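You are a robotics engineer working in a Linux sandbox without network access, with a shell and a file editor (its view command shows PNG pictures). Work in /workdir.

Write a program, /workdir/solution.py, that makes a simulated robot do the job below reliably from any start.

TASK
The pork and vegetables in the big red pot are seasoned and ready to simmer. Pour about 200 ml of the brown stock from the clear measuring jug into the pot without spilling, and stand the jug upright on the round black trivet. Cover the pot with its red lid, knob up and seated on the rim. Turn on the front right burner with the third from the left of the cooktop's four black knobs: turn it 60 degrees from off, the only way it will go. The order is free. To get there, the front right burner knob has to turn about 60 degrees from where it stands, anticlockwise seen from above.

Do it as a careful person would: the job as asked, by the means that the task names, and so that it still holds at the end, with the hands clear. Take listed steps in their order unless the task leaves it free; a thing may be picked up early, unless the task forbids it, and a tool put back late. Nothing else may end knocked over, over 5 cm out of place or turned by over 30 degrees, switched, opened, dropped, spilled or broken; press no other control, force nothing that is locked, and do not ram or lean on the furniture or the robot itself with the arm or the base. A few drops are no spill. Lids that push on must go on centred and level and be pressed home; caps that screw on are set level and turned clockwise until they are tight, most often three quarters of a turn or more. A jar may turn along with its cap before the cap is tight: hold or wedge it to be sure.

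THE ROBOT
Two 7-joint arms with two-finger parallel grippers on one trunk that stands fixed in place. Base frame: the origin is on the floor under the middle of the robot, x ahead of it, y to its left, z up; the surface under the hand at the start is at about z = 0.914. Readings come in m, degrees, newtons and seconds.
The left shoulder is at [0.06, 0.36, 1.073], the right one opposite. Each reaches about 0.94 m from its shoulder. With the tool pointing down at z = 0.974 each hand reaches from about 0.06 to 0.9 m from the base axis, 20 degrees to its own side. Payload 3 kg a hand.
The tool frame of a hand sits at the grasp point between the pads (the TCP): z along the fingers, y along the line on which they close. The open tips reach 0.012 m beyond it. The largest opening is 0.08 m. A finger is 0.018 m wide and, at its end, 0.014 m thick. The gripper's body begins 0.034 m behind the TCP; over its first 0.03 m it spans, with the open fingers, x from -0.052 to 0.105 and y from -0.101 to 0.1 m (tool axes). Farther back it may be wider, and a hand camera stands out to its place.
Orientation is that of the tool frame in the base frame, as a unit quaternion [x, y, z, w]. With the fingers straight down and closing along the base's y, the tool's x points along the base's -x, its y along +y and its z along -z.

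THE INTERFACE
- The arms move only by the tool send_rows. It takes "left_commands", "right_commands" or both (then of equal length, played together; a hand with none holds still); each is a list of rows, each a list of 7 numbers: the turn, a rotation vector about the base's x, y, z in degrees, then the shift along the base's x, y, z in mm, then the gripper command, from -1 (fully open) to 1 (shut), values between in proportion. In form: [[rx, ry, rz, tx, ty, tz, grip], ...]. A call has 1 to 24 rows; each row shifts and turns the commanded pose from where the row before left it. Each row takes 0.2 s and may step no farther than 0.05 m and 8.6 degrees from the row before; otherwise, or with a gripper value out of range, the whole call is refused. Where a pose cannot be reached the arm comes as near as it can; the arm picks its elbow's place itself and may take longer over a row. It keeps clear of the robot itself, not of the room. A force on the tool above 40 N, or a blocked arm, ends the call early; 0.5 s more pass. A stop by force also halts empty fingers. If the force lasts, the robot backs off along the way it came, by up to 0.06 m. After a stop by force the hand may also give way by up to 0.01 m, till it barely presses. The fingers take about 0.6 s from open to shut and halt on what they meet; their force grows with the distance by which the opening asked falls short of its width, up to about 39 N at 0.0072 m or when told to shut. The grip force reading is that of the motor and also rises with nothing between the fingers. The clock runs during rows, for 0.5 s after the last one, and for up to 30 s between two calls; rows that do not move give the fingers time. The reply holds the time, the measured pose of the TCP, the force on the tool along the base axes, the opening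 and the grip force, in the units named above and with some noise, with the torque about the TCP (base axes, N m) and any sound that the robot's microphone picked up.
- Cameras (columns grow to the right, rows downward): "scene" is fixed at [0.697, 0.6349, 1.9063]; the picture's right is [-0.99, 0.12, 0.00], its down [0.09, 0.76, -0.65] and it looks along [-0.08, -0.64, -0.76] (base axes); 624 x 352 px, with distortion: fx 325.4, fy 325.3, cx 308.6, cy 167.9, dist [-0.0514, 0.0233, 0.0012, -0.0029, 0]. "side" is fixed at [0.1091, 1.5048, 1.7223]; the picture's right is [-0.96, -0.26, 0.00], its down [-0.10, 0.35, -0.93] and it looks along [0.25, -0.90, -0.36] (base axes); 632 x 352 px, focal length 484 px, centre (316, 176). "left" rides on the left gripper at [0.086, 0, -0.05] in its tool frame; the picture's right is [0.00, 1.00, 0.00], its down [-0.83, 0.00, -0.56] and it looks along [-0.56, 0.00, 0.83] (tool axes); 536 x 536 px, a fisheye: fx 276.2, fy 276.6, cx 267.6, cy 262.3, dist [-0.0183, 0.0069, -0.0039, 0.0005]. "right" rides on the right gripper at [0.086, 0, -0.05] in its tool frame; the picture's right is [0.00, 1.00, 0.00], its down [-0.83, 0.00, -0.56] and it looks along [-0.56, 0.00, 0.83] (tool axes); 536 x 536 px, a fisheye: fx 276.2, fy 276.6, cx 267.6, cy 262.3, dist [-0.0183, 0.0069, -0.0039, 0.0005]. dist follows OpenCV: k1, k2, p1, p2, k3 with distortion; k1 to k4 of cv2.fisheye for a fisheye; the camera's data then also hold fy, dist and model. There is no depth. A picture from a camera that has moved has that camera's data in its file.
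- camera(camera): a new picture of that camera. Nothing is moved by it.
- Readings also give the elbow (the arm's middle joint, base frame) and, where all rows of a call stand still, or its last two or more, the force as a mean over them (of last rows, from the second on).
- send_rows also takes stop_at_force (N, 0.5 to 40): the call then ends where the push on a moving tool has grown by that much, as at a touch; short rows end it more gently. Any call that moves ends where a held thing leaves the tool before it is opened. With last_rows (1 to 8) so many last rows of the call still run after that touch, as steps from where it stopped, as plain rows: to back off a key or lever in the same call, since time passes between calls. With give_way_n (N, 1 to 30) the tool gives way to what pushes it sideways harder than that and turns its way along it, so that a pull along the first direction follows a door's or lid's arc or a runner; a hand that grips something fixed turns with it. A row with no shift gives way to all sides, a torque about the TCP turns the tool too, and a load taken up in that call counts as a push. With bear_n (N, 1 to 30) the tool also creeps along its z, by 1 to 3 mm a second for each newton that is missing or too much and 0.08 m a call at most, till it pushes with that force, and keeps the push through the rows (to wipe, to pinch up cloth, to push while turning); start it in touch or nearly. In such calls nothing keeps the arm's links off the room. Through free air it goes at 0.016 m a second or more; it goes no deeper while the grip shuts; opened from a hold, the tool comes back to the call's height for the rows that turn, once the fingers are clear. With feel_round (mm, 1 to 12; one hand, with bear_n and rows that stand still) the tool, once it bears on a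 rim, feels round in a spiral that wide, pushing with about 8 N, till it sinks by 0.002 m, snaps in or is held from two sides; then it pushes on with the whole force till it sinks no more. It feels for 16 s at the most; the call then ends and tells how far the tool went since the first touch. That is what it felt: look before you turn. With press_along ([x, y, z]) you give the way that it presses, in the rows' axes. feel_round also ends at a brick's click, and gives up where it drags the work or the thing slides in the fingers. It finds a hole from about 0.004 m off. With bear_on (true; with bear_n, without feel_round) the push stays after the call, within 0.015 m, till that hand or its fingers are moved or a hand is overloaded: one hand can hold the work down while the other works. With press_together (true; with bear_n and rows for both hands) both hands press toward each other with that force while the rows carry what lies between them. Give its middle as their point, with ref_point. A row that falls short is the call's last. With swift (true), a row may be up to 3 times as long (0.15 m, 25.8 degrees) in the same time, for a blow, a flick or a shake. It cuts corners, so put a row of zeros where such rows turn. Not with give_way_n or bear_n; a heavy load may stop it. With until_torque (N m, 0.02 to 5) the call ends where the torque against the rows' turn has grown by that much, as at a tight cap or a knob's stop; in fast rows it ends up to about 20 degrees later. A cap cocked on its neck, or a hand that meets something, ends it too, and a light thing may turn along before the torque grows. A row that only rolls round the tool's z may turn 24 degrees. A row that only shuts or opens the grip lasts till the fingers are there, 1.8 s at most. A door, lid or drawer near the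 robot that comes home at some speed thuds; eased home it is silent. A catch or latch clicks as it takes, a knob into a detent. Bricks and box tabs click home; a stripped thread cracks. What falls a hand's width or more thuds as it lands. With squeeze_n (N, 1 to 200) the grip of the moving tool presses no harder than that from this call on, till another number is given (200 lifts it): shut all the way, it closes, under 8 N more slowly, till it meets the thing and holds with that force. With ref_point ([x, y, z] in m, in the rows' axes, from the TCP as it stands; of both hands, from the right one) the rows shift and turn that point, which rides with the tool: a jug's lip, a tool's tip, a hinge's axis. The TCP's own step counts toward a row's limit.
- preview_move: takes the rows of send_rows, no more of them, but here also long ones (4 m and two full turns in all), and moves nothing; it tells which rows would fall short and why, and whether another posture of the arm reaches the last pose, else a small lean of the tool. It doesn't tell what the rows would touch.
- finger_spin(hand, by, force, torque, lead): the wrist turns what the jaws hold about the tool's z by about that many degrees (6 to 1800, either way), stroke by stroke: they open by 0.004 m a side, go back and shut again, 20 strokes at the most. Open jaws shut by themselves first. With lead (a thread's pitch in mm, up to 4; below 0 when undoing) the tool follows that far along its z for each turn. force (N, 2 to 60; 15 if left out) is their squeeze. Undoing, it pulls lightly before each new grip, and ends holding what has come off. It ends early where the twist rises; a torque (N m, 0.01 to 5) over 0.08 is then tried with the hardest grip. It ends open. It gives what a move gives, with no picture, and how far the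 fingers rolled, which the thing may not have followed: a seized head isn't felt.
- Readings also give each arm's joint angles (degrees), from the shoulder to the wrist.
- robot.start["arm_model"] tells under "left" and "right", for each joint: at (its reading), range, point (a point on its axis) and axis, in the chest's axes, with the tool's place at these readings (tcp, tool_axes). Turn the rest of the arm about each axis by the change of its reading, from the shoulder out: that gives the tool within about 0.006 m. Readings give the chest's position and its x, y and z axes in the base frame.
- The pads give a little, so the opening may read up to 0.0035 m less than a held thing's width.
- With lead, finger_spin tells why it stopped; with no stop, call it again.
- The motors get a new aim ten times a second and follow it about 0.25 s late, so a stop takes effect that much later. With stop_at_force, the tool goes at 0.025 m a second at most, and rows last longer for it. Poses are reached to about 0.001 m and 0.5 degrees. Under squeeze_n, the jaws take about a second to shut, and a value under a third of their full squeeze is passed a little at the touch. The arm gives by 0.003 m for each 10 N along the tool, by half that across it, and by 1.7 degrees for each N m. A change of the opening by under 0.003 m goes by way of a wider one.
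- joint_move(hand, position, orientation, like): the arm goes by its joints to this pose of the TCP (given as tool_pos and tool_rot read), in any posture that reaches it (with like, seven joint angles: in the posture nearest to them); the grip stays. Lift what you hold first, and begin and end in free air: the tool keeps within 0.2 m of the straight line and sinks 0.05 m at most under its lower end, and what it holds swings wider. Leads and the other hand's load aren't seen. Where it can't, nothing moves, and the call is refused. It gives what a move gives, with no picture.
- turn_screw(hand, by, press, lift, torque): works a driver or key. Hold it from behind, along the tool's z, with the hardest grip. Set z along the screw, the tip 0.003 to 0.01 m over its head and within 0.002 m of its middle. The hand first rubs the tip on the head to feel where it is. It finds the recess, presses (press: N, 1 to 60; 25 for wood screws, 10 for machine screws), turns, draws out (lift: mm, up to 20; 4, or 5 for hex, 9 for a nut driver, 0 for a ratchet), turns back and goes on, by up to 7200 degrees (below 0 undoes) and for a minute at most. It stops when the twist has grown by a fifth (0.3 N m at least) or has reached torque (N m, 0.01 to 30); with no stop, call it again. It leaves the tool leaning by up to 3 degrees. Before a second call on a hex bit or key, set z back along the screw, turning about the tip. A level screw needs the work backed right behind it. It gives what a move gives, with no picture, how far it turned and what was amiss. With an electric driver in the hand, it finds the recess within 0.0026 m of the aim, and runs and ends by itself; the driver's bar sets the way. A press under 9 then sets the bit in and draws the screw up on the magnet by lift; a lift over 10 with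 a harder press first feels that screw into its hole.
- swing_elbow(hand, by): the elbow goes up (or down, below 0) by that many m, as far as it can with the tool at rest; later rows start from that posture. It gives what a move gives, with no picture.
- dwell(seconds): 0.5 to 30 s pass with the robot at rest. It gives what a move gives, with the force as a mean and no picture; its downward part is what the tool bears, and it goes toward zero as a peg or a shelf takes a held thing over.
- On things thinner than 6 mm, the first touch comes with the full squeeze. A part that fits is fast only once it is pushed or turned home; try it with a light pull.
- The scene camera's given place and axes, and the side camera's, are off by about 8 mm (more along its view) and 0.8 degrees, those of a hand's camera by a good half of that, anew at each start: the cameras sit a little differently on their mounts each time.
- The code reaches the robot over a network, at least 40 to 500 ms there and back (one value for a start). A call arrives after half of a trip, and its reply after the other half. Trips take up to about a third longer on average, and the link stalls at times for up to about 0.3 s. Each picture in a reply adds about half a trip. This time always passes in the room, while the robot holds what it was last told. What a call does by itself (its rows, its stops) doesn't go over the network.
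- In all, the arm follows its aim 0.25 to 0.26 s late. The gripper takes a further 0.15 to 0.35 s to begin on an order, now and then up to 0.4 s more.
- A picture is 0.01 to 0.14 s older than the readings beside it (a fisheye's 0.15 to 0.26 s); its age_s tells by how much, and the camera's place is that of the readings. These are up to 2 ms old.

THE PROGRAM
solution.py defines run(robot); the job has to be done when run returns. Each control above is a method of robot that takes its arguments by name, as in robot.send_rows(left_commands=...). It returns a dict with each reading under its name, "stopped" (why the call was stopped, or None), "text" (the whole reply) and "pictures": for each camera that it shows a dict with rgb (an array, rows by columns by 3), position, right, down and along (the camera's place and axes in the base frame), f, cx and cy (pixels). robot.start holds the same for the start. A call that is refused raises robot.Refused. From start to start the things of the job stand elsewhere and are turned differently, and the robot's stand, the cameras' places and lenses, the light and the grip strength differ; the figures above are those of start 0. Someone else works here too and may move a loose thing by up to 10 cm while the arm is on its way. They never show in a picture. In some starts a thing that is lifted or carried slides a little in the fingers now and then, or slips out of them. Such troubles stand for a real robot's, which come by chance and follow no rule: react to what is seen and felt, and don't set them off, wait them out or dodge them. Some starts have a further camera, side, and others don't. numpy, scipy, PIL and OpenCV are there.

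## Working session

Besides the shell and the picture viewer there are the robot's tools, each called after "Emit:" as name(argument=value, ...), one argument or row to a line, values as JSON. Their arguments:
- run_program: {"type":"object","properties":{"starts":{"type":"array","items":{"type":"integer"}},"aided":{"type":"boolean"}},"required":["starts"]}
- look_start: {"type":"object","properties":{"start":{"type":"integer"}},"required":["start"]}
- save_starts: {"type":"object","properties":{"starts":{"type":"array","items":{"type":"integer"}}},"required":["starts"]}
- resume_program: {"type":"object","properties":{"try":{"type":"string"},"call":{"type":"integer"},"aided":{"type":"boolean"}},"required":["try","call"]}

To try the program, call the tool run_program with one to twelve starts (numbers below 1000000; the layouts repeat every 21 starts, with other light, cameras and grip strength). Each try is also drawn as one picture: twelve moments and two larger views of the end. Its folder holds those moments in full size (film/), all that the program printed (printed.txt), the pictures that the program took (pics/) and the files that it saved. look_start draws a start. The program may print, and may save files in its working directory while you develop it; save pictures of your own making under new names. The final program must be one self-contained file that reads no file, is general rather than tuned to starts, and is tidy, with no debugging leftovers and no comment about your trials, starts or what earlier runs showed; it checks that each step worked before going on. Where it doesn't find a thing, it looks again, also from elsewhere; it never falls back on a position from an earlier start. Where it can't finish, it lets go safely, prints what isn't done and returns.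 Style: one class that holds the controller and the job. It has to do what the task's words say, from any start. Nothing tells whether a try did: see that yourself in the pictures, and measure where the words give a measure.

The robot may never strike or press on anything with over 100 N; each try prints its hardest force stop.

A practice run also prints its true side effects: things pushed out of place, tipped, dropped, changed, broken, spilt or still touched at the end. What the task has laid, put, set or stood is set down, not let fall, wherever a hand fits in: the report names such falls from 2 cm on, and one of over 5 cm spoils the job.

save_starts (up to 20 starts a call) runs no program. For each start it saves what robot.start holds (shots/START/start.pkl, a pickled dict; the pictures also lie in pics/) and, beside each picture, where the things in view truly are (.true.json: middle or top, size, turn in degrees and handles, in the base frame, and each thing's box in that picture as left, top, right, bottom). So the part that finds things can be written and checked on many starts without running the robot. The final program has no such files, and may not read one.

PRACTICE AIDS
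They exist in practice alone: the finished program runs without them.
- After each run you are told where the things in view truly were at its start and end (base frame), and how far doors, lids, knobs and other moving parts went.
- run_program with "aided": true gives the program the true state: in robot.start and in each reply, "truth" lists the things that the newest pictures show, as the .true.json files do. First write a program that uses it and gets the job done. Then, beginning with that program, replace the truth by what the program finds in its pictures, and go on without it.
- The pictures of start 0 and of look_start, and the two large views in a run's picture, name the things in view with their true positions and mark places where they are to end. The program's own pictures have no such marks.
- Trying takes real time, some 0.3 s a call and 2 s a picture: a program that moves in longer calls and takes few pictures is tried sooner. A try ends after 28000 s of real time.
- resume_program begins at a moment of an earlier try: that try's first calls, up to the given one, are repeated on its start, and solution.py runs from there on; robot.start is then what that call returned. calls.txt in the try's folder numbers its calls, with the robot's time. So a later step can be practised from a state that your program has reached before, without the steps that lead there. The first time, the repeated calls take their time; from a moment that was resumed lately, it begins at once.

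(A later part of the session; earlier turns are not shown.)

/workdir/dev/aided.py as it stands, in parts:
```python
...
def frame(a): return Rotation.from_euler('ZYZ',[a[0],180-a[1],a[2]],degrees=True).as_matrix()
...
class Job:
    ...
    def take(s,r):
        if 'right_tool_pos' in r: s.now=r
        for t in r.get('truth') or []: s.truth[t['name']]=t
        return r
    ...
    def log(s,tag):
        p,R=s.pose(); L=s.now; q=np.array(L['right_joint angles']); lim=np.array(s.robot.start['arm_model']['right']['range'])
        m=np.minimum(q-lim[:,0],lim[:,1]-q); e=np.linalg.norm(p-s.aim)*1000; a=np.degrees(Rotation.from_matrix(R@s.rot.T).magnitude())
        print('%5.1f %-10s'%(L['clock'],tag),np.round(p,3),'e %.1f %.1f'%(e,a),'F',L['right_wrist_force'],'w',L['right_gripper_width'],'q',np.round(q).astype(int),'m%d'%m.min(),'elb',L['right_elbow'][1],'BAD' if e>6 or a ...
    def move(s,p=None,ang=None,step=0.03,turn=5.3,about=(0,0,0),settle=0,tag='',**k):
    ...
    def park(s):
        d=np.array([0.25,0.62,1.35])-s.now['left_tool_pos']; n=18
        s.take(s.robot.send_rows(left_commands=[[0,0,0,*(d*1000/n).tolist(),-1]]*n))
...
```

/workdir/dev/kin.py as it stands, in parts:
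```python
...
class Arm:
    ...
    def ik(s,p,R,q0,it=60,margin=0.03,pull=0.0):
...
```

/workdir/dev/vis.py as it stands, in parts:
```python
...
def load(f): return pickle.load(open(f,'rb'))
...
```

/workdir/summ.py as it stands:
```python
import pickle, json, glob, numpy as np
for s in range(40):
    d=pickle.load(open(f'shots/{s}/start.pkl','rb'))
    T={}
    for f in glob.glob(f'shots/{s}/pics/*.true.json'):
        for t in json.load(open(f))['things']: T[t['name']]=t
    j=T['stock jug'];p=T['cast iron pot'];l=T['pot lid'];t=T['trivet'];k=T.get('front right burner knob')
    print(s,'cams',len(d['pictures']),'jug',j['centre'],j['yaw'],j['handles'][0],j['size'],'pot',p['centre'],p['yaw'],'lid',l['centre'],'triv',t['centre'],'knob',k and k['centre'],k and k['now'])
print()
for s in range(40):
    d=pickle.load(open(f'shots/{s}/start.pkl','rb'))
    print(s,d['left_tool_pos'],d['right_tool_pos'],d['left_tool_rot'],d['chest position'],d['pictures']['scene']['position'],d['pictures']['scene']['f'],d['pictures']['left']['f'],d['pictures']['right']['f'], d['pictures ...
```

View /workdir/runs/010_start1/film.png

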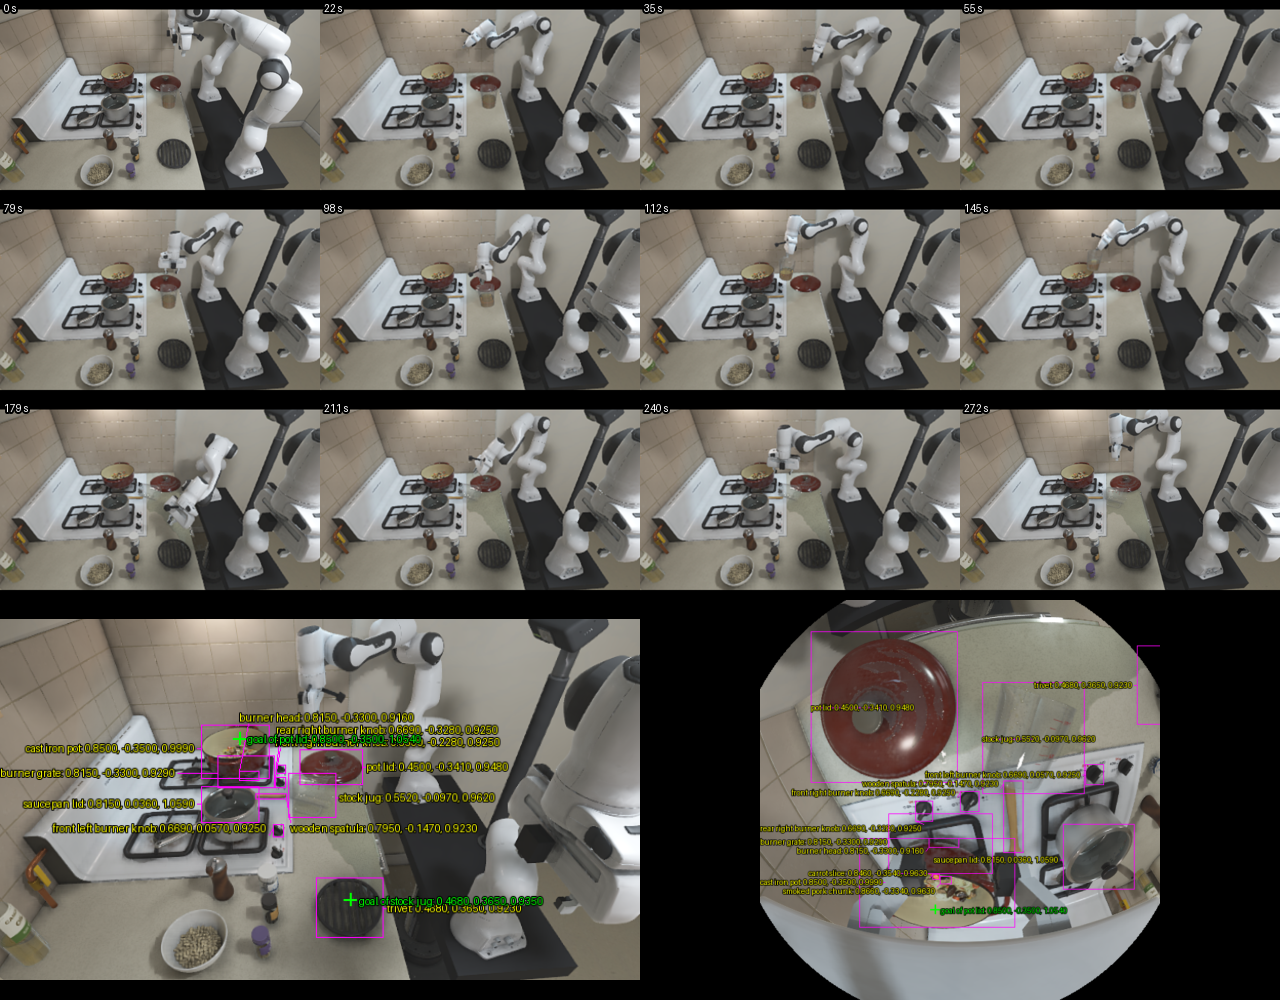

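```bash
cd /workdir && cat dev/e6.py dev/lib.py && cut -c1-200 runs/008_start4/printed.txt | head -70; python -c "
import pickle
s=pickle.load(open('shots/1/start.pkl','rb'))
print(s['arm_model']['right']); print(s['text'][:1500])"
```

```text
def run(robot):
    d=Dev(robot); h='right'
    def L():
        t=d.truth['pot lid']; print('  lid',t['centre'],t['tilt'],t['foot_top_z'],t['handles'],'pot',d.truth['red pot rim']['top'])
    d.move('left',[0.2,0.65,1.35],quiet=True)
    pot=np.array(d.truth['red pot rim']['top']); lid=np.array(d.truth['pot lid']['handles'][0]); kn=np.array(d.truth['front right burner knob']['centre'])
    R=tool(-50,55,True)
    d.move(h,[0.45,-0.2,1.25],quiet=True)
    d.jmove(h,lid-0.08*R[:,2]+[0,0,0.06],R,like=[-19,-11,53,147,-71,74,-42])
    d.move(h,lid-0.06*R[:,2],R); d.snap(h)
    d.move(h,lid,R,step=0.01,still=2); d.setgrip(h,1,6); L()
    d.move(h,lid+[0,0.01,0.05],step=0.008); L(); d.dwell(5); L(); d.snap(h)
    d.move(h,lid+[0,0.01,0.2],step=0.02); L()
    Q=tool(np.degrees(np.arctan2(pot[1]+0.36,pot[0]-0.06))-3,55,True)
    d.move(h,pot+[-0.15,0,0.11],Q,step=0.02,turn=3); d.snap(h); L()
    d.move(h,pot+[0,0,0.10],Q,step=0.02,turn=3); d.snap(h); L()
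    for off in ([0,0],[0.004,0],[-0.004,0],[0,0.004],[-0.008,0],[0,0.008],[0,0]):
        print('== off',off)
        d.move(h,pot+[*off,0.075],Q,step=0.01,quiet=True); L()
        d.move(h,pot+[*off,0.045],Q,step=0.002,stop_at_force=8); L()
        d.move(h,d.cmd[h][0]-[0,0,0.01],Q,step=0.001,stop_at_force=10); L()
        d.move(h,d.cmd[h][0]+[0,0,0.02],Q,step=0.004,quiet=True)
    d.move(h,pot+[0,0,0.045],Q,step=0.002,stop_at_force=18); L()
    d.setgrip(h,-1); L()
    d.move(h,d.cmd[h][0]-0.08*Q[:,2]); d.snap(h); L()
    d.move(h,[0.6,-0.2,1.25],tool(0,30,True))
    # knob
    d.move(h,kn+[-0.08,0.06,0.14],tool(-45,0,True)); d.snap(h)
    d.move(h,kn+[-0.03,0.02,0.16],tool(-45,0,True)); d.snap(h)
    R=tool(-45,15,False)
    d.jmove(h,kn+[-0.03,0.03,0.16],R,like=[0,20,10,90,0,90,50]); d.snap(h); d.setgrip(h,0)
    g=kn+[0,0,0.012]
    d.move(h,g-0.07*R[:,2]); d.snap(h)
    d.move(h,g-0.03*R[:,2]); d.snap(h)
    d.move(h,g,step=0.004,stop_at_force=6); d.setgrip(h,1,6,squeeze_n=20); d.snap(h)
    for i in range(6):
        d.pivot(h,kn,[0,0,10],turn=4); print(d.truth['front right burner knob']['now'], d.last.get('sound'), d.last['text'][:0])
    print(d.last['text'])
    d.setgrip(h,0); d.move(h,d.cmd[h][0]-0.1*d.cmd[h][1][:,2]); d.snap(h)
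import numpy as np, cv2, pickle, time
from scipy.spatial.transform import Rotation as Rot

def unit(v):
    v=np.asarray(v,float); return v/np.linalg.norm(v)
def Rz(d): return Rot.from_euler('z',d,degrees=True).as_matrix()
def Ry(d): return Rot.from_euler('y',d,degrees=True).as_matrix()
def Rx(d): return Rot.from_euler('x',d,degrees=True).as_matrix()
DOWN=np.diag([-1.,1,-1])
CAM_P=np.array([0.086,0,-0.05]); CAM_A=unit([-0.563,0,0.8265])
def tool(yaw,pitch=0,flip=False):
    """fingers down, leaned by pitch toward heading yaw; flip puts the camera on the far/top side"""
    R=Rz(yaw)@Ry(-pitch)@DOWN
    return R@Rz(180) if flip else R
def view_pose(target,yaw,elev,dist,flip=False):
    d=np.array([np.cos(np.radians(yaw))*np.cos(np.radians(elev)),np.sin(np.radians(yaw))*np.cos(np.radians(elev)),-np.sin(np.radians(elev))])
    R=tool(yaw,(90-elev)+(34.26 if flip else -34.26),flip)
    return np.asarray(target)-dist*d-R@CAM_P,R

class Dev:
    def __init__(s,robot):
        s.r=robot; s.last=robot.start; s.grip={'left':-1,'right':-1}; s.truth={}; s.n=0; s.note(robot.start); s.cmd={h:s.pose(h) for h in('left','right')}
    def note(s,rep):
        if 'right_tool_pos' in rep: s.last=rep
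        for t in rep.get('truth',[]) or []:
            s.truth[t['name']]=t
        return rep
    def pose(s,h):
        return np.array(s.last[h+'_tool_pos']),Rot.from_quat(s.last[h+'_tool_rot']).as_matrix()
    def rows(s,h,rows,**k):
        for i in range(0,len(rows),24):
            rep=s.note(s.r.send_rows(**{h+'_commands':[[float(x) for x in r] for r in rows[i:i+24]]},**k))
            if rep['stopped']: print('STOP',rep['stopped']); break
        return rep
    def path(s,h,f,n,still=0,quiet=False,**k):
        """f(u)->(p,R), smooth"""
        rows=[]; p0,R0=s.cmd[h]
        for i in range(1,n+1):
            u=i/n; u=0.5-0.5*np.cos(np.pi*u) if n>2 else u
            p,R=f(u); rows.append([*Rot.from_matrix(R@R0.T).as_rotvec(degrees=True),*((p-p0)*1000),s.grip[h]]); p0,R0=p,R
        rows+=[[0,0,0,0,0,0,s.grip[h]]]*still
        rep=s.rows(h,rows,**k)
        s.cmd[h]=s.pose(h) if rep['stopped'] else (p0,R0)
        if not quiet: s.show(h,p0,R0)
        return rep
    def move(s,h,p,R=None,step=0.03,turn=5,about=(0,0,0),**k):
        p0,R0=s.cmd[h]; p=np.asarray(p,float); a=np.asarray(about,float)
        if R is None: R=R0
        rv=Rot.from_matrix(R@R0.T).as_rotvec(); c0=p0+R0@a; c1=p+R@a
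        n=int(max(1,np.ceil(np.linalg.norm(p-p0)/step),np.ceil(np.degrees(np.linalg.norm(rv))/turn)))
        def f(u):
            Q=Rot.from_rotvec(rv*u).as_matrix()@R0
            return c0+u*(c1-c0)-Q@a,Q
        return s.path(h,f,n,**k)
    def pivot(s,h,c,rv,shift=(0,0,0),turn=3,**k):
        p0,R0=s.cmd[h]; Q=Rot.from_rotvec(rv,degrees=True).as_matrix()
        return s.move(h,c+Q@(p0-c)+shift,Q@R0,about=R0.T@(c-p0),turn=turn,**k)
    def jug(s):
        t=s.truth['stock jug']; return 'jug c%s yaw %s tilt %s ft %s h %s'%(t['centre'],t['yaw'],t['tilt'],t['foot_top_z'],t['handles'][0])
    def dwell(s,t,h='right'):
        r=s.note(s.r.dwell(seconds=t)); print('dwell',r['clock'],r[h+'_mean force'],r[h+'_moment'],s.jug()); return r
    def show(s,h,p=None,R=None):
        p1,R1=s.pose(h); L=s.last
        e='' if p is None else 'err %s %.1f'%(np.round((p1-p)*1000,1),np.degrees(Rot.from_matrix(R1@R.T).magnitude()))
        print('t%.1f'%L['clock'],h[0],np.round(p1,4),e,'F',L[h+'_wrist_force'],'M',L[h+'_moment'],'w',L[h+'_gripper_width'],'q',np.round(L[h+'_joint angles']).astype(int))
    def jmove(s,h,p,R,like=None):
        k={} if like is None else {'like':[float(x) for x in like]}
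        rep=s.note(s.r.joint_move(hand=h,position=[float(x) for x in p],orientation=Rot.from_matrix(R).as_quat().tolist(),**k))
        if rep['stopped']: print('STOP',rep['stopped'])
        s.cmd[h]=(np.asarray(p,float),R); s.show(h,p,R); return rep
    def setgrip(s,h,g,n=5,**k):
        s.grip[h]=g; rep=s.rows(h,[[0,0,0,0,0,0,g]]*n,**k); s.show(h); return rep
    def snap(s,cam,name=None):
        rep=s.r.camera(camera=cam); s.note(rep); pic=dict(rep['pictures'][cam]); pic['truth']=rep.get('truth')
        for h in('left','right'): pic[h+'_pose']=s.pose(h)
        s.n+=1; name=name or '%02d'%s.n
        pickle.dump(pic,open(f'snap_{name}_{cam}.pkl','wb'))
        return pic
t10.2 r [ 0.5284 -0.3395  1.0829] err [0.5 0.3 0. ] 0.2 F [-0.4, 0.5, -0.1] M [0.01, 0.0, -0.01] w 0.0801 q [-16 -24  28 149 -63  41 -71]
t11.6 r [ 0.5378 -0.3516  1.0126] err [-0.6  0.7  1.2] 0.4 F [-0.1, 0.7, -0.2] M [-0.01, 0.01, 0.0] w 0.0801 q [-21 -14  32 149 -78  40 -56]
t14.4 r [ 0.5699 -0.3903  0.9781] err [-0.1 -0.3  1.1] 0.3 F [0.4, -0.1, -0.8] M [0.0, 0.02, -0.03] w 0.0801 q [-25  -3  29 144 -91  41 -49]
t16.7 r [ 0.5699 -0.3903  0.9776]  F [0.1, 0.2, 0.6] M [0.24, -0.4, 0.43] w 0.0538 q [-25  -3  29 144 -90  41 -50]
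  lid [0.57, -0.39, 0.948] 0 [0.914, 0.982] [[0.57, -0.39, 0.977]] pot [0.95, -0.35, 1.054]
t18.9 r [ 0.5703 -0.3798  1.0256] err [ 0.3  0.2 -1.4] 0.2 F [0.5, 0.3, -16.5] M [0.03, 0.01, 0.03] w 0.0538 q [-23 -10  29 144 -80  39 -59]
  lid [0.57, -0.38, 0.996] 0 [0.961, 1.031] [[0.57, -0.38, 1.025]] pot [0.95, -0.35, 1.054]
dwell 24.6 [0.1, 0.1, -16.62] [0.02, 0.02, 0.03] jug c[0.525, -0.054, 0.986] yaw 32.0 tilt 0 ft [0.914, 1.059] h [0.593, -0.011, 0.994]
  lid [0.57, -0.38, 0.996] 0 [0.961, 1.031] [[0.57, -0.38, 1.025]] pot [0.95, -0.35, 1.054]
t27.3 r [ 0.5696 -0.3801  1.1756] err [-0.4 -0.1 -1.4] 0.1 F [-0.3, -0.9, -16.3] M [0.0, 0.0, -0.03] w 0.0538 q [-18 -24  23 139 -55  42 -89]
  lid [0.57, -0.38, 1.146] 1 [1.11, 1.182] [[0.57, -0.38, 1.175]] pot [0.95, -0.35, 1.054]
t31.4 r [ 0.8008 -0.3504  1.163 ] err [ 0.8 -0.4 -1. ] 0.2 F [0.1, -0.5, -17.2] M [-0.01, -0.04, 0.0] w 0.0538 q [ -26   16   24  106  -47    6 -139]
  lid [0.801, -0.351, 1.133] 0 [1.099, 1.168] [[0.801, -0.351, 1.162]] pot [0.95, -0.35, 1.054]
t34.8 r [ 0.9497 -0.3497  1.1548] err [-0.3  0.3  0.8] 0.3 F [-0.4, -0.7, -16.1] M [0.02, 0.02, 0.0] w 0.0538 q [ -18   48   30   61  -46   23 -152]
  lid [0.95, -0.35, 1.125] 0 [1.091, 1.16] [[0.95, -0.35, 1.154]] pot [0.95, -0.35, 1.054]
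== off [0, 0]
  lid [0.949, -0.35, 1.098] 0 [1.064, 1.133] [[0.948, -0.35, 1.127]] pot [0.95, -0.35, 1.054]
STOP stopped in row 12 (right hand): the force on the tool changed by as much as was asked; the commanded pose now lies on the row's line, as far along as the tool got
t39.6 r [ 0.9489 -0.3499  1.1138] err [-1.1  0.1 14.8] 0.3 F [-0.1, -0.1, -12.4] M [-0.06, -0.02, -0.01] w 0.0538 q [ -17   49   26   64  -48   19 -148]
  lid [0.949, -0.35, 1.084] 0 [1.05, 1.118] [[0.949, -0.35, 1.113]] pot [0.95, -0.35, 1.054]
STOP stopped in row 7 (right hand): the force on the tool changed by as much as was asked; the commanded pose now lies on the row's line, as far along as the tool got
t41.7 r [ 0.9492 -0.3498  1.1138] err [ 0.3  0.1 10. ] 0.3 F [-0.7, 1.2, -12.6] M [-0.04, -0.03, 0.05] w 0.0538 q [ -17   49   26   64  -48   19 -148]
  lid [0.949, -0.35, 1.084] 0 [1.05, 1.118] [[0.949, -0.35, 1.113]] pot [0.95, -0.35, 1.054]
== off [0.004, 0]
  lid [0.955, -0.35, 1.098] 1 [1.062, 1.134] [[0.955, -0.35, 1.127]] pot [0.95, -0.35, 1.054]
STOP stopped in row 10 (right hand): the force on the tool changed by as much as was asked; the commanded pose now lies on the row's line, as far along as the tool got
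t47.3 r [ 0.9536 -0.3494  1.1164] err [-0.4  0.6 17.4] 0.2 F [-0.7, -0.5, -12.6] M [-0.1, 0.01, 0.01] w 0.0538 q [ -17   50   27   62  -48   19 -149]
  lid [0.954, -0.349, 1.087] 1 [1.049, 1.124] [[0.954, -0.349, 1.116]] pot [0.95, -0.35, 1.054]
STOP stopped in row 7 (right hand): the force on the tool changed by as much as was asked; the commanded pose now lies on the row's line, as far along as the tool got
t49.5 r [ 0.9528 -0.3493  1.1139] err [-0.8  0.1  7.5] 0.1 F [-0.2, 0.3, -14.8] M [-0.15, -0.02, 0.0] w 0.0538 q [ -17   50   27   62  -48   19 -149]
  lid [0.953, -0.349, 1.084] 0 [1.05, 1.118] [[0.953, -0.349, 1.113]] pot [0.95, -0.35, 1.054]
== off [-0.004, 0]
  lid [0.947, -0.35, 1.1] 1 [1.063, 1.137] [[0.947, -0.35, 1.129]] pot [0.95, -0.35, 1.054]
STOP stopped in row 10 (right hand): the force on the tool changed by as much as was asked; the commanded pose now lies on the row's line, as far along as the tool got
t55.2 r [ 0.9472 -0.351   1.1165] err [ 1.2 -1.  17.5] 0.8 F [2.9, 0.2, -13.2] M [0.01, -0.06, 0.0] w 0.0538 q [ -17   48   26   65  -48   17 -148]
  lid [0.947, -0.351, 1.086] 1 [1.049, 1.124] [[0.947, -0.351, 1.115]] pot [0.95, -0.35, 1.054]
STOP stopped in row 7 (right hand): the force on the tool changed by as much as was asked; the commanded pose now lies on the row's line, as far along as the tool got
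t57.3 r [ 0.9479 -0.3503  1.1162] err [0.7 0.7 9.7] 0.2 F [4.1, -0.1, -12.3] M [-0.08, 0.04, 0.13] w 0.0538 q [ -18   49   27   65  -48   18 -149]
  lid [0.947, -0.35, 1.086] 1 [1.049, 1.124] [[0.948, -0.35, 1.115]] pot [0.95, -0.35, 1.054]
== off [0, 0.004]
  lid [0.949, -0.346, 1.098] 1 [1.061, 1.136] [[0.949, -0.346, 1.127]] pot [0.95, -0.35, 1.054]
STOP stopped in row 10 (right hand): the force on the tool changed by as much as was asked; the commanded pose now lies on the row's line, as far along as the tool got
t62.8 r [ 0.9489 -0.3471  1.1171] err [-1.1 -1.1 18.1] 0.8 F [-1.6, -2.3, -13.1] M [0.28, -0.05, 0.04] w 0.0538 q [ -17   49   27   64  -47   18 -149]
  lid [0.949, -0.346, 1.087] 1 [1.049, 1.124] [[0.949, -0.347, 1.116]] pot [0.95, -0.35, 1.054]
STOP stopped in row 8 (right hand): the force on the tool changed by as much as was asked; the commanded pose now lies on the row's line, as far along as the tool got
t65.1 r [ 0.9486 -0.347   1.117 ] err [-0.3  0.1  9.9] 0.7 F [0.5, -0.6, -13.2] M [0.19, -0.01, -0.09] w 0.0538 q [ -17   49   26   64  -47   18 -148]
  lid [0.948, -0.346, 1.086] 1 [1.049, 1.124] [[0.948, -0.347, 1.115]] pot [0.95, -0.35, 1.054]
== off [-0.008, 0]
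  lid [0.943, -0.35, 1.097] 0 [1.062, 1.132] [[0.943, -0.35, 1.126]] pot [0.95, -0.35, 1.054]
STOP stopped in row 10 (right hand): the force on the tool changed by as much as was asked; the commanded pose now lies on the row's line, as far along as the tool got
t70.9 r [ 0.9426 -0.3498  1.1172] err [ 0.6  0.2 18.2] 0.8 F [1.0, -0.3, -13.5] M [0.32, -0.1, -0.06] w 0.0538 q [ -17   47   25   67  -48   18 -147]
  lid [0.941, -0.35, 1.087] 2 [1.045, 1.128] [[0.942, -0.35, 1.116]] pot [0.95, -0.35, 1.054]
STOP stopped in row 7 (right hand): the force on the tool changed by as much as was asked; the commanded pose now lies on the row's line, as far along as the tool got
t73.0 r [ 0.943  -0.3497  1.1172] err [ 0.4  0.1 10. ] 0.8 F [0.5, 0.0, -11.7] M [0.03, 0.03, 0.08] w 0.0538 q [ -17   47   26   66  -48   18 -148]
  lid [0.942, -0.35, 1.087] 2 [1.046, 1.127] [[0.943, -0.35, 1.116]] pot [0.95, -0.35, 1.054]
== off [0, 0.008]
  lid [0.948, -0.34, 1.097] 2 [1.057, 1.136] [[0.949, -0.341, 1.126]] pot [0.95, -0.35, 1.054]
STOP stopped in row 9 (right hand): the force on the tool changed by as much as was asked; the commanded pose now lies on the row's line, as far along as the tool got
t78.7 r [ 0.9492 -0.3434  1.118 ] err [-0.8 -1.4 19. ] 0.3 F [0.1, -1.3, -14.8] M [0.04, -0.08, -0.26] w 0.0538 q [ -16   49   26   64  -47   19 -148]
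  lid [0.949, -0.343, 1.087] 1 [1.05, 1.124] [[0.949, -0.343, 1.116]] pot [0.95, -0.35, 1.054]
STOP stopped in row 10 (right hand): the force on the tool changed by as much as was asked; the commanded pose now lies on the row's line, as far along as the tool got
t81.3 r [ 0.9492 -0.3431  1.1182] err [ 0.   0.3 10.2] 0.1 F [-1.1, -2.8, -13.9] M [0.12, -0.02, 0.0] w 0.0538 q [ -16   49   26   64  -47   19 -148]
  lid [0.949, -0.343, 1.087] 1 [1.051, 1.124] [[0.949, -0.343, 1.116]] pot [0.95, -0.35, 1.054]
== off [0, 0]
  lid [0.95, -0.348, 1.096] 1 [1.06, 1.133] [[0.95, -0.348, 1.125]] pot [0.95, -0.35, 1.054]
STOP stopped in row 10 (right hand): the force on the tool changed by as much as was asked; the commanded pose now lies on the row's line, as far along as the tool got
t87.2 r [ 0.9508 -0.3497  1.1148] err [ 0.8  0.3 15.8] 0.5 F [-0.7, 0.9, -13.2] M [0.25, -0.06, 0.09] w 0.0538 q [ -17   50   26   63  -47   19 -149]
  lid [0.951, -0.35, 1.084] 0 [1.05, 1.118] [[0.951, -0.35, 1.113]] pot [0.95, -0.35, 1.054]
STOP stopped in row 7 (right hand): the force on the tool changed by as much as was asked; the commanded pose now lies on the row's line, as far along as the tool got
t89.3 r [ 0.9501 -0.3483  1.1148] err [-0.7  1.4 10. ] 0.4 F [-0.4, -0.3, -12.7] M [-0.18, -0.03, 0.08] w 0.0538 q [ -16   49   26   63  -47   19 -149]
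{'at': [4.44, -37.93, -1.97, 122.38, -1.21, 95.55, 2.79], 'range': [[-164.0, 164.0], [-99.0, 99.0], [-164.0, 164.0], [6.0, 174.0], [-164.0, 164.0], [-33.0, 179.0], [-209.0, 119.0]], 'point': [[0.06, -0.36, 0.0], [0.06, -0.36, 0.0], [-0.1336, -0.375, 0.2493], [-0.0686, -0.3728, 0.2999], [0.3053, -0.3565, 0.419], [0.3053, -0.3565, 0.419], [0.3932, -0.3522, 0.312]], 'axis': [[0.0, 0.0, 1.0], [-0.0775, 0.997, 0.0], [-0.6128, -0.0476, 0.7888], [-0.0504, 0.9985, 0.0211], [0.9942, 0.0482, 0.0963], [-0.0484, 0.9988, 0.0001], [-0.0004, 0.0, -1.0]], 'slides': [False, False, False, False, False, False, False], 'tcp': [0.3932, -0.3522, 0.212], 'tool_axes': [[-1.0, 0.0002, 0.0004], [0.0002, 1.0, 0.0], [-0.0004, 0.0, -1.0]]}
clock: 0.0
left_tool_pos: [0.4073, 0.0507, 1.3765]
left_tool_rot: [0.0, 1.0, 0.0, 0.0]
left_wrist_force: [0.5, -0.6, 0.5]
left_moment: [-0.04, 0.05, -0.02]
left_gripper_width: 0.0798
left_grasp_force: 0.1
left_joint angles: [34.3, -9.3, 6.3, 83.1, 1.1, 106.1, 40.8]
left_elbow: [0.0778, 0.3356, 1.3985]
right_tool_pos: [0.3929, -0.3524, 1.285]
right_tool_rot: [0.0, 1.0, 0.0, 0.0]
right_wrist_force: [-0.6, -0.4, 0.8]
right_moment: [-0.03, -0.02, 0.0]
right_gripper_width: 0.0801
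right_grasp_force: 0.1
right_joint angles: [4.4, -37.9, -2.0, 122.4, -1.2, 95.5, 2.8]
right_elbow: [-0.0685, -0.3744, 1.3744]
chest position: [-0.0, -0.0, 1.0731]
chest axes: [[1.0, -0.0002, 0.0], [0.0002, 1.0, 0.0], [0.0, 0.0, 1.0]]
```

```bash
cd /workdir && head -20 runs/010_start1/calls.txt | cut -c1-250; grep -n joint_move runs/00*/calls.txt | cut -c1-250; python summ.py 2>/dev/null | head -24 | cut -c1-220
```

```text
1 4.2 s send_rows
2 6.6 s send_rows
3 6.7 s camera
4 10.0 s send_rows
5 10.2 s camera
6 14.5 s send_rows
7 14.6 s camera
8 19.3 s send_rows
9 19.4 s camera
10 22.3 s send_rows
11 22.4 s camera
12 25.9 s send_rows
13 26.1 s camera
14 29.0 s send_rows
15 29.1 s camera
16 32.4 s send_rows
17 32.5 s camera
18 35.0 s send_rows
19 35.1 s camera
20 37.2 s send_rows
runs/005_start0/calls.txt:3:3 8.3 s joint_move
runs/006_start0/calls.txt:3:3 10.9 s joint_move
runs/007_start0/calls.txt:3:3 10.7 s joint_move
runs/008_start4/calls.txt:3:3 10.2 s joint_move
runs/008_start4/calls.txt:53:53 113.5 s joint_move
0 cams 4 jug [0.557, -0.123, 0.986] 163.0 [0.48, -0.1, 0.994] [0.173, 0.12, 0.145] pot [0.9, -0.4, 0.999] -98.0 lid [0.54, -0.371, 0.948] triv [0.524, 0.237, 0.923] knob [0.719, -0.278, 0.925] 0.0
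1 cams 4 jug [0.461, -0.063, 0.986] -62.0 [0.499, -0.134, 0.994] [0.173, 0.12, 0.145] pot [0.85, -0.35, 0.999] -98.0 lid [0.45, -0.341, 0.948] triv [0.468, 0.365, 0.923] knob [0.669, -0.228, 0.925] 0.0
2 cams 4 jug [0.471, -0.087, 0.986] 59.0 [0.513, -0.018, 0.994] [0.173, 0.12, 0.145] pot [0.9, -0.4, 0.999] -97.0 lid [0.523, -0.454, 0.948] triv [0.53, 0.268, 0.923] knob [0.719, -0.278, 0.925] 0.0
3 cams 4 jug [0.474, -0.166, 0.986] -80.0 [0.488, -0.246, 0.994] [0.173, 0.12, 0.145] pot [0.9, -0.45, 0.999] -98.0 lid [0.507, -0.504, 0.948] triv [0.535, 0.24, 0.923] knob [0.719, -0.328, 0.925] 0.0
4 cams 4 jug [0.525, -0.054, 0.986] 32.0 [0.593, -0.011, 0.994] [0.173, 0.12, 0.145] pot [0.95, -0.35, 0.999] -98.0 lid [0.57, -0.39, 0.948] triv [0.586, 0.322, 0.923] knob [0.769, -0.228, 0.925] 0.0
5 cams 4 jug [0.563, -0.114, 0.986] -139.0 [0.503, -0.167, 0.994] [0.173, 0.12, 0.145] pot [0.9, -0.4, 0.999] -98.0 lid [0.54, -0.371, 0.948] triv [0.55, 0.222, 0.923] knob [0.719, -0.278, 0.925] 0.0
6 cams 4 jug [0.437, -0.045, 0.986] -11.0 [0.516, -0.06, 0.994] [0.173, 0.12, 0.145] pot [0.85, -0.35, 0.999] -97.0 lid [0.49, -0.321, 0.948] triv [0.495, 0.334, 0.923] knob [0.669, -0.228, 0.925] 0.0
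7 cams 4 jug [0.416, -0.1, 0.986] 68.0 [0.446, -0.026, 0.994] [0.173, 0.12, 0.145] pot [0.85, -0.4, 0.999] -97.0 lid [0.49, -0.371, 0.948] triv [0.472, 0.199, 0.923] knob [0.669, -0.278, 0.925] 0.0
8 cams 4 jug [0.478, -0.058, 0.986] 4.0 [0.558, -0.053, 0.994] [0.173, 0.12, 0.145] pot [0.9, -0.4, 0.999] -98.0 lid [0.534, -0.445, 0.948] triv [0.516, 0.214, 0.923] knob [0.719, -0.278, 0.925] 0.0
9 cams 4 jug [0.466, -0.121, 0.986] 170.0 [0.386, -0.107, 0.994] [0.173, 0.12, 0.145] pot [0.85, -0.4, 0.999] -97.0 lid [0.471, -0.408, 0.948] triv [0.513, 0.132, 0.923] knob [0.669, -0.278, 0.925] 0.0
10 cams 4 jug [0.516, 0.017, 0.986] -142.0 [0.453, -0.032, 0.994] [0.173, 0.12, 0.145] pot [0.9, -0.4, 0.999] -98.0 lid [0.51, -0.44, 0.948] triv [0.552, 0.308, 0.923] knob [0.719, -0.278, 0.925] 0.0
11 cams 4 jug [0.591, -0.075, 0.986] -91.0 [0.59, -0.155, 0.994] [0.173, 0.12, 0.145] pot [0.95, -0.4, 0.999] -98.0 lid [0.59, -0.371, 0.948] triv [0.57, 0.145, 0.923] knob [0.769, -0.278, 0.925] 0.0
12 cams 4 jug [0.473, -0.07, 0.986] 80.0 [0.487, 0.009, 0.994] [0.173, 0.12, 0.145] pot [0.85, -0.35, 0.999] -98.0 lid [0.49, -0.321, 0.948] triv [0.437, 0.239, 0.923] knob [0.669, -0.228, 0.925] 0.0
13 cams 4 jug [0.516, 0.018, 0.986] -3.0 [0.596, 0.014, 0.994] [0.173, 0.12, 0.145] pot [0.85, -0.45, 0.999] -98.0 lid [0.472, -0.452, 0.948] triv [0.49, 0.221, 0.923] knob [0.669, -0.328, 0.925] 0.0
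14 cams 4 jug [0.473, -0.073, 0.986] -173.0 [0.393, -0.083, 0.994] [0.173, 0.12, 0.145] pot [0.9, -0.35, 0.999] -97.0 lid [0.539, -0.381, 0.948] triv [0.552, 0.235, 0.923] knob [0.719, -0.228, 0.925] 0.0
15 cams 4 jug [0.601, -0.048, 0.986] 150.0 [0.531, -0.008, 0.994] [0.173, 0.12, 0.145] pot [0.95, -0.35, 0.999] -97.0 lid [0.55, -0.334, 0.948] triv [0.606, 0.353, 0.923] knob [0.769, -0.228, 0.925] 0.0
16 cams 4 jug [0.523, -0.14, 0.986] 179.0 [0.443, -0.139, 0.994] [0.173, 0.12, 0.145] pot [0.9, -0.4, 0.999] -97.0 lid [0.539, -0.424, 0.948] triv [0.499, 0.319, 0.923] knob [0.719, -0.278, 0.925] 0.0
17 cams 4 jug [0.452, -0.081, 0.986] -4.0 [0.532, -0.087, 0.994] [0.173, 0.12, 0.145] pot [0.85, -0.35, 0.999] -97.0 lid [0.468, -0.326, 0.948] triv [0.522, 0.207, 0.923] knob [0.669, -0.228, 0.925] 0.0
18 cams 4 jug [0.49, -0.103, 0.986] -162.0 [0.414, -0.128, 0.994] [0.173, 0.12, 0.145] pot [0.9, -0.4, 0.999] -98.0 lid [0.54, -0.371, 0.948] triv [0.507, 0.132, 0.923] knob [0.719, -0.278, 0.925] 0.0
19 cams 4 jug [0.543, -0.162, 0.986] -158.0 [0.469, -0.192, 0.994] [0.173, 0.12, 0.145] pot [0.95, -0.45, 0.999] -98.0 lid [0.59, -0.421, 0.948] triv [0.58, 0.108, 0.923] knob [0.769, -0.328, 0.925] 0.0
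20 cams 4 jug [0.47, -0.066, 0.986] -59.0 [0.511, -0.134, 0.994] [0.173, 0.12, 0.145] pot [0.9, -0.4, 0.999] -98.0 lid [0.54, -0.371, 0.948] triv [0.491, 0.206, 0.923] knob [0.719, -0.278, 0.925] 0.0
21 cams 4 jug [0.557, -0.123, 0.986] 163.0 [0.48, -0.1, 0.994] [0.173, 0.12, 0.145] pot [0.9, -0.4, 0.999] -98.0 lid [0.54, -0.371, 0.948] triv [0.524, 0.237, 0.923] knob [0.719, -0.278, 0.925] 0.0
22 cams 4 jug [0.461, -0.063, 0.986] -62.0 [0.499, -0.134, 0.994] [0.173, 0.12, 0.145] pot [0.85, -0.35, 0.999] -98.0 lid [0.45, -0.341, 0.948] triv [0.468, 0.365, 0.923] knob [0.669, -0.228, 0.925] 0.0
23 cams 4 jug [0.471, -0.087, 0.986] 59.0 [0.513, -0.018, 0.994] [0.173, 0.12, 0.145] pot [0.9, -0.4, 0.999] -97.0 lid [0.523, -0.454, 0.948] triv [0.53, 0.268, 0.923] knob [0.719, -0.278, 0.925] 0.0
```

```bash
cd /workdir && cat > dev/e7.py <<'E'
def run(robot):
    s=Job(robot); s.park(); arm=Arm(robot.start,'right'); rec=[]
    def q(): return np.radians(s.now['right_joint angles'])
    def jm(p,ang,q0):
        qq,e=arm.ik(np.array(p),frame(ang),np.radians(q0)); t=s.now['clock']
        try: s.take(robot.joint_move(hand='right',position=list(map(float,p)),orientation=Rotation.from_matrix(frame(ang)).as_quat().tolist(),like=np.degrees(qq).tolist()))
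        except robot.Refused as x: print('REFUSED',x); return
        s.aim,s.rot,s.ang=np.array(p,float),frame(ang),np.array(ang,float); print('like',np.degrees(qq).round(),'err',round(e,4),'dt',round(s.now['clock']-t,1)); s.log('jm'); 
    def mv(p,ang,n=4):
        p0,a0=s.aim.copy(),s.ang.copy()
        for i in range(1,n+1):
            q0=q(); pa,aa=s.aim.copy(),s.ang.copy()
            s.move(p0+(np.array(p)-p0)*i/n,a0+(np.array(ang)-a0)*i/n)
            rec.append((q0,pa,aa,s.aim.copy(),s.ang.copy(),q()))
    jm([0.5,-0.15,1.25],[0,0,0],[0,0,30,110,0,90,20]); print(s.now['text'])
    jm([0.5,-0.15,1.25],[0,0,0],[-30,0,50,110,0,90,20])
    jm([0.5,-0.15,1.25],[0,0,0],[-60,-20,80,110,0,90,20])
    for i in range(3):
        s.move(s.aim+[0,0,0.002]); 
    mv([0.5,-0.15,1.25],[0,0,-180],6)
    mv([0.5,-0.15,1.25],[-15,90,-180])
    mv([0.7,-0.35,1.25],[-8,45,-180])
    mv([0.45,0.15,1.15],[15,65,-180],6)
    jm([0.45,-0.1,1.2],[-15,90,-180],[20,-10,20,150,-100,50,-35])
    jm([0.45,-0.1,1.21],[-15,90,-180],np.degrees(q()))
    jm([0.47,-0.13,1.21],[-13,85,-180],np.degrees(q()))
    mv([0.7,-0.35,1.25],[-8,45,-180])
    mv([0.45,0.15,1.15],[15,65,-180],6)
    s.take(robot.swing_elbow(hand='right',by=-0.05)); s.log('swing'); print(s.now['right_elbow'])
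    s.take(robot.swing_elbow(hand='right',by=0.1)); s.log('swing'); print(s.now['right_elbow'])
    r=robot.preview_move(right_commands=[[0,0,0,0,300,0,-1]]); print(r)
    s.move(s.aim+[0,0.25,0]); print(s.now['text'])
    pickle.dump(rec,open('rec.pkl','wb'))
E
(sed '$d' dev/aided.py; cat dev/kin.py dev/e7.py) > solution.py
```

```text
(no output)
```

Emit:
run_program(
  starts=[3],
  aided=true,
)

```text
start 3: the program ran to its end; ended at 81 s after 44 calls; force stops 0; side effects: none; picture: runs/011_start3/film.png
truly, at the start (base frame, m): stock jug middle [0.474, -0.166, 0.986], turned -80.0 degrees; cast iron pot middle [0.9, -0.45, 0.999], turned -98.0 degrees; trivet middle [0.535, 0.24, 0.923], turned -155.0 degrees; pot lid middle [0.507, -0.504, 0.948], turned 87.0 degrees; red pot rim top [0.9, -0.45, 1.054], turned -90.0 degrees; front right burner knob middle [0.719, -0.328, 0.925], turned to 0.0 degrees (shut 0.0, open 150.0); rear right burner knob middle [0.719, -0.428, 0.925], turned to 0.0 degrees (shut 0.0, open 150.0); coarse salt cap middle [0.735, 0.19, 0.989], turned -78.0 degrees; rear left burner knob middle [0.719, 0.057, 0.925], turned to 0.0 degrees (shut 0.0, open 150.0); carrot slice middle [0.799, -0.455, 0.962], turned -90.0 degrees; front left burner knob middle [0.719, -0.043, 0.925], turned to 0.0 degrees (shut 0.0, open 150.0)
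truly, at the end (base frame, m): stock jug middle [0.474, -0.166, 0.986], turned -80.0 degrees; cast iron pot middle [0.9, -0.45, 0.999], turned -98.0 degrees; trivet middle [0.535, 0.24, 0.923], turned -155.0 degrees; pot lid middle [0.507, -0.504, 0.948], turned 87.0 degrees; red pot rim top [0.9, -0.45, 1.054], turned -90.0 degrees; front right burner knob middle [0.719, -0.328, 0.925], turned to 0.0 degrees (shut 0.0, open 150.0); garlic powder cap middle [0.74, 0.375, 0.995], turned -85.0 degrees; black pepper cap middle [0.725, 0.285, 0.995], turned -70.0 degrees; garlic powder jar middle [0.74, 0.375, 0.957], turned -85.0 degrees; black pepper jar middle [0.725, 0.285, 0.957], turned -70.0 degrees; coarse salt cap middle [0.735, 0.19, 0.989], turned -78.0 degrees; rice glass middle [0.75, 0.57, 0.96], turned -90.0 degrees; teaspoon middle [0.755, 0.465, 0.921], turned 7.0 degrees; coarse salt jar middle [0.735, 0.19, 0.954], turned -78.0 degrees; top drawer middle [0.628, 0.301, 0.784], slid to 0.0 (shut 0.0, open 0.475)
truly, parts that move: front right burner knob turns from 0 (shut) to 150 (open) degrees: 0 at the start, 0 to 0 on the way, 0 at the end; rear right burner knob turns from 0 (shut) to 150 (open) degrees: 0 at the start, 0 to 0 on the way, 0 at the end; rear left burner knob turns from 0 (shut) to 150 (open) degrees: 0 at the start, 0 to 0 on the way, 0 at the end; front left burner knob turns from 0 (shut) to 150 (open) degrees: 0 at the start, 0 to 0 on the way, 0 at the end; oven mode dial turns from 0 (shut) to 270 (open) degrees: 0 at the start, 0 to 0 on the way, 0 at the end; pepper mill crank turns from 0 (shut) to 360 (open) degrees: 0 at the start, 0 to 0 on the way, 0 at the end; top drawer slides from 0 (shut) to 475 (open) mm: 0 at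 the start, 0 to 0 on the way, 0 at the end
0.285, 0.995], 'size': [0.039, 0.039, 0.016], 'yaw': -70.0, 'tilt': 0, 'foot_top_z': [0.987, 1.003]}, {'name': 'coarse salt jar', 'centre': [0.735, 0.19, 0.954], 'size': [0.054, 0.054, 0.08], 'yaw': -78.0, 'tilt': 0, 'foot_top_z': [0.914, 0.994]}, {'name': 'rear left burner knob', 'centre': [0.719, 0.057, 0.925], 'handles': [[0.719, 0.057, 0.934]], 'moves': 'turns', 'axis': [0.0, 0.0, 1.0], 'pivot': [0.719, 0.057, 0.916], 'now': 0.0, 'shut_open': [0.0, 150.0]}, {'name': 'black pepper jar', 'centre': [0.725, 0.285, 0.957], 'size': [0.04, 0.04, 0.086], 'yaw': -70.0, 'tilt': 0, 'foot_top_z': [0.914, 1.0]}, {'name': 'garlic powder cap', 'centre': [0.74, 0.375, 0.995], 'size': [0.039, 0.039, 0.016], 'yaw': -85.0, 'tilt': 0, 'foot_top_z': [0.987, 1.003]}, {'name': 'front left burner knob', 'centre': [0.719, -0.043, 0.925], 'handles': [[0.719, -0.043, 0.934]], 'moves': 'turns', 'axis': [0.0, 0.0, 1.0], 'pivot': [0.719, -0.043, 0.916], 'now': 0.0, 'shut_open': [0.0, 150.0]}, {'name': 'garlic powder jar', 'centre': [0.74, 0.375, 0.957], 'size': [0.04, 0.04, 0.086], 'yaw': -85.0, 'tilt': 0, 'foot_top_z': [0.914, 1.0]}, {'name': 'oven mode dial', 'centre': [0.367, -0.08, 0.812], 'handles': [[0.364, -0.08, 0.812]], 'moves': 'turns', 'axis': [1.0, 0.0, 0.0], 'pivot': [0.378, -0.08, 0.812], 'now': 0.0, 'shut_open': [0.0, 270.0]}, {'name': 'pepper mill crank', 'centre': [0.865, 0.206, 1.047], 'handles': [[0.865, 0.243, 1.07]], 'moves': 'turns', 'axis': [0.0, 0.0, -1.0], 'pivot': [0.865, 0.195, 1.043], 'now': 0.0, 'shut_open': [0.0, 360.0]}], 'pictures': {}}
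 80.8            [0.449 0.4   1.149] e 1.6 0.3 F [0.1, 0.3, -0.6] w 0.0799 q [  41   55   57   61 -110   73  -91] m44 elb -0.1185 
clock: 80.8
left_tool_pos: [0.2499, 0.6196, 1.3517]
left_tool_rot: [0.0, 1.0, 0.0, 0.0]
left_wrist_force: [-0.3, 0.4, -0.5]
left_moment: [0.0, 0.0, -0.01]
left_gripper_width: 0.0799
left_grasp_force: 0.1
left_joint angles: [20.3, -52.8, -33.0, 107.4, -29.2, 117.2, -15.5]
left_elbow: [-0.1187, 0.4763, 1.3164]
right_tool_pos: [0.4491, 0.4005, 1.1488]
right_tool_rot: [0.836, 0.111, 0.533, -0.068]
right_wrist_force: [0.1, 0.3, -0.6]
right_moment: [0.01, -0.02, 0.01]
right_gripper_width: 0.0799
right_grasp_force: 0.0
right_joint angles: [41.3, 54.8, 57.3, 61.3, -109.6, 73.2, -91.0]
right_elbow: [0.2271, -0.1185, 1.2209]
right joints allow a turn about the tool's z of: [210.0, -110.0]
chest position: [0.0001, 0.0001, 1.0731]
chest axes: [[1.0, 0.0001, 0.0], [-0.0001, 1.0, 0.0], [0.0, 0.0, 1.0]]
```

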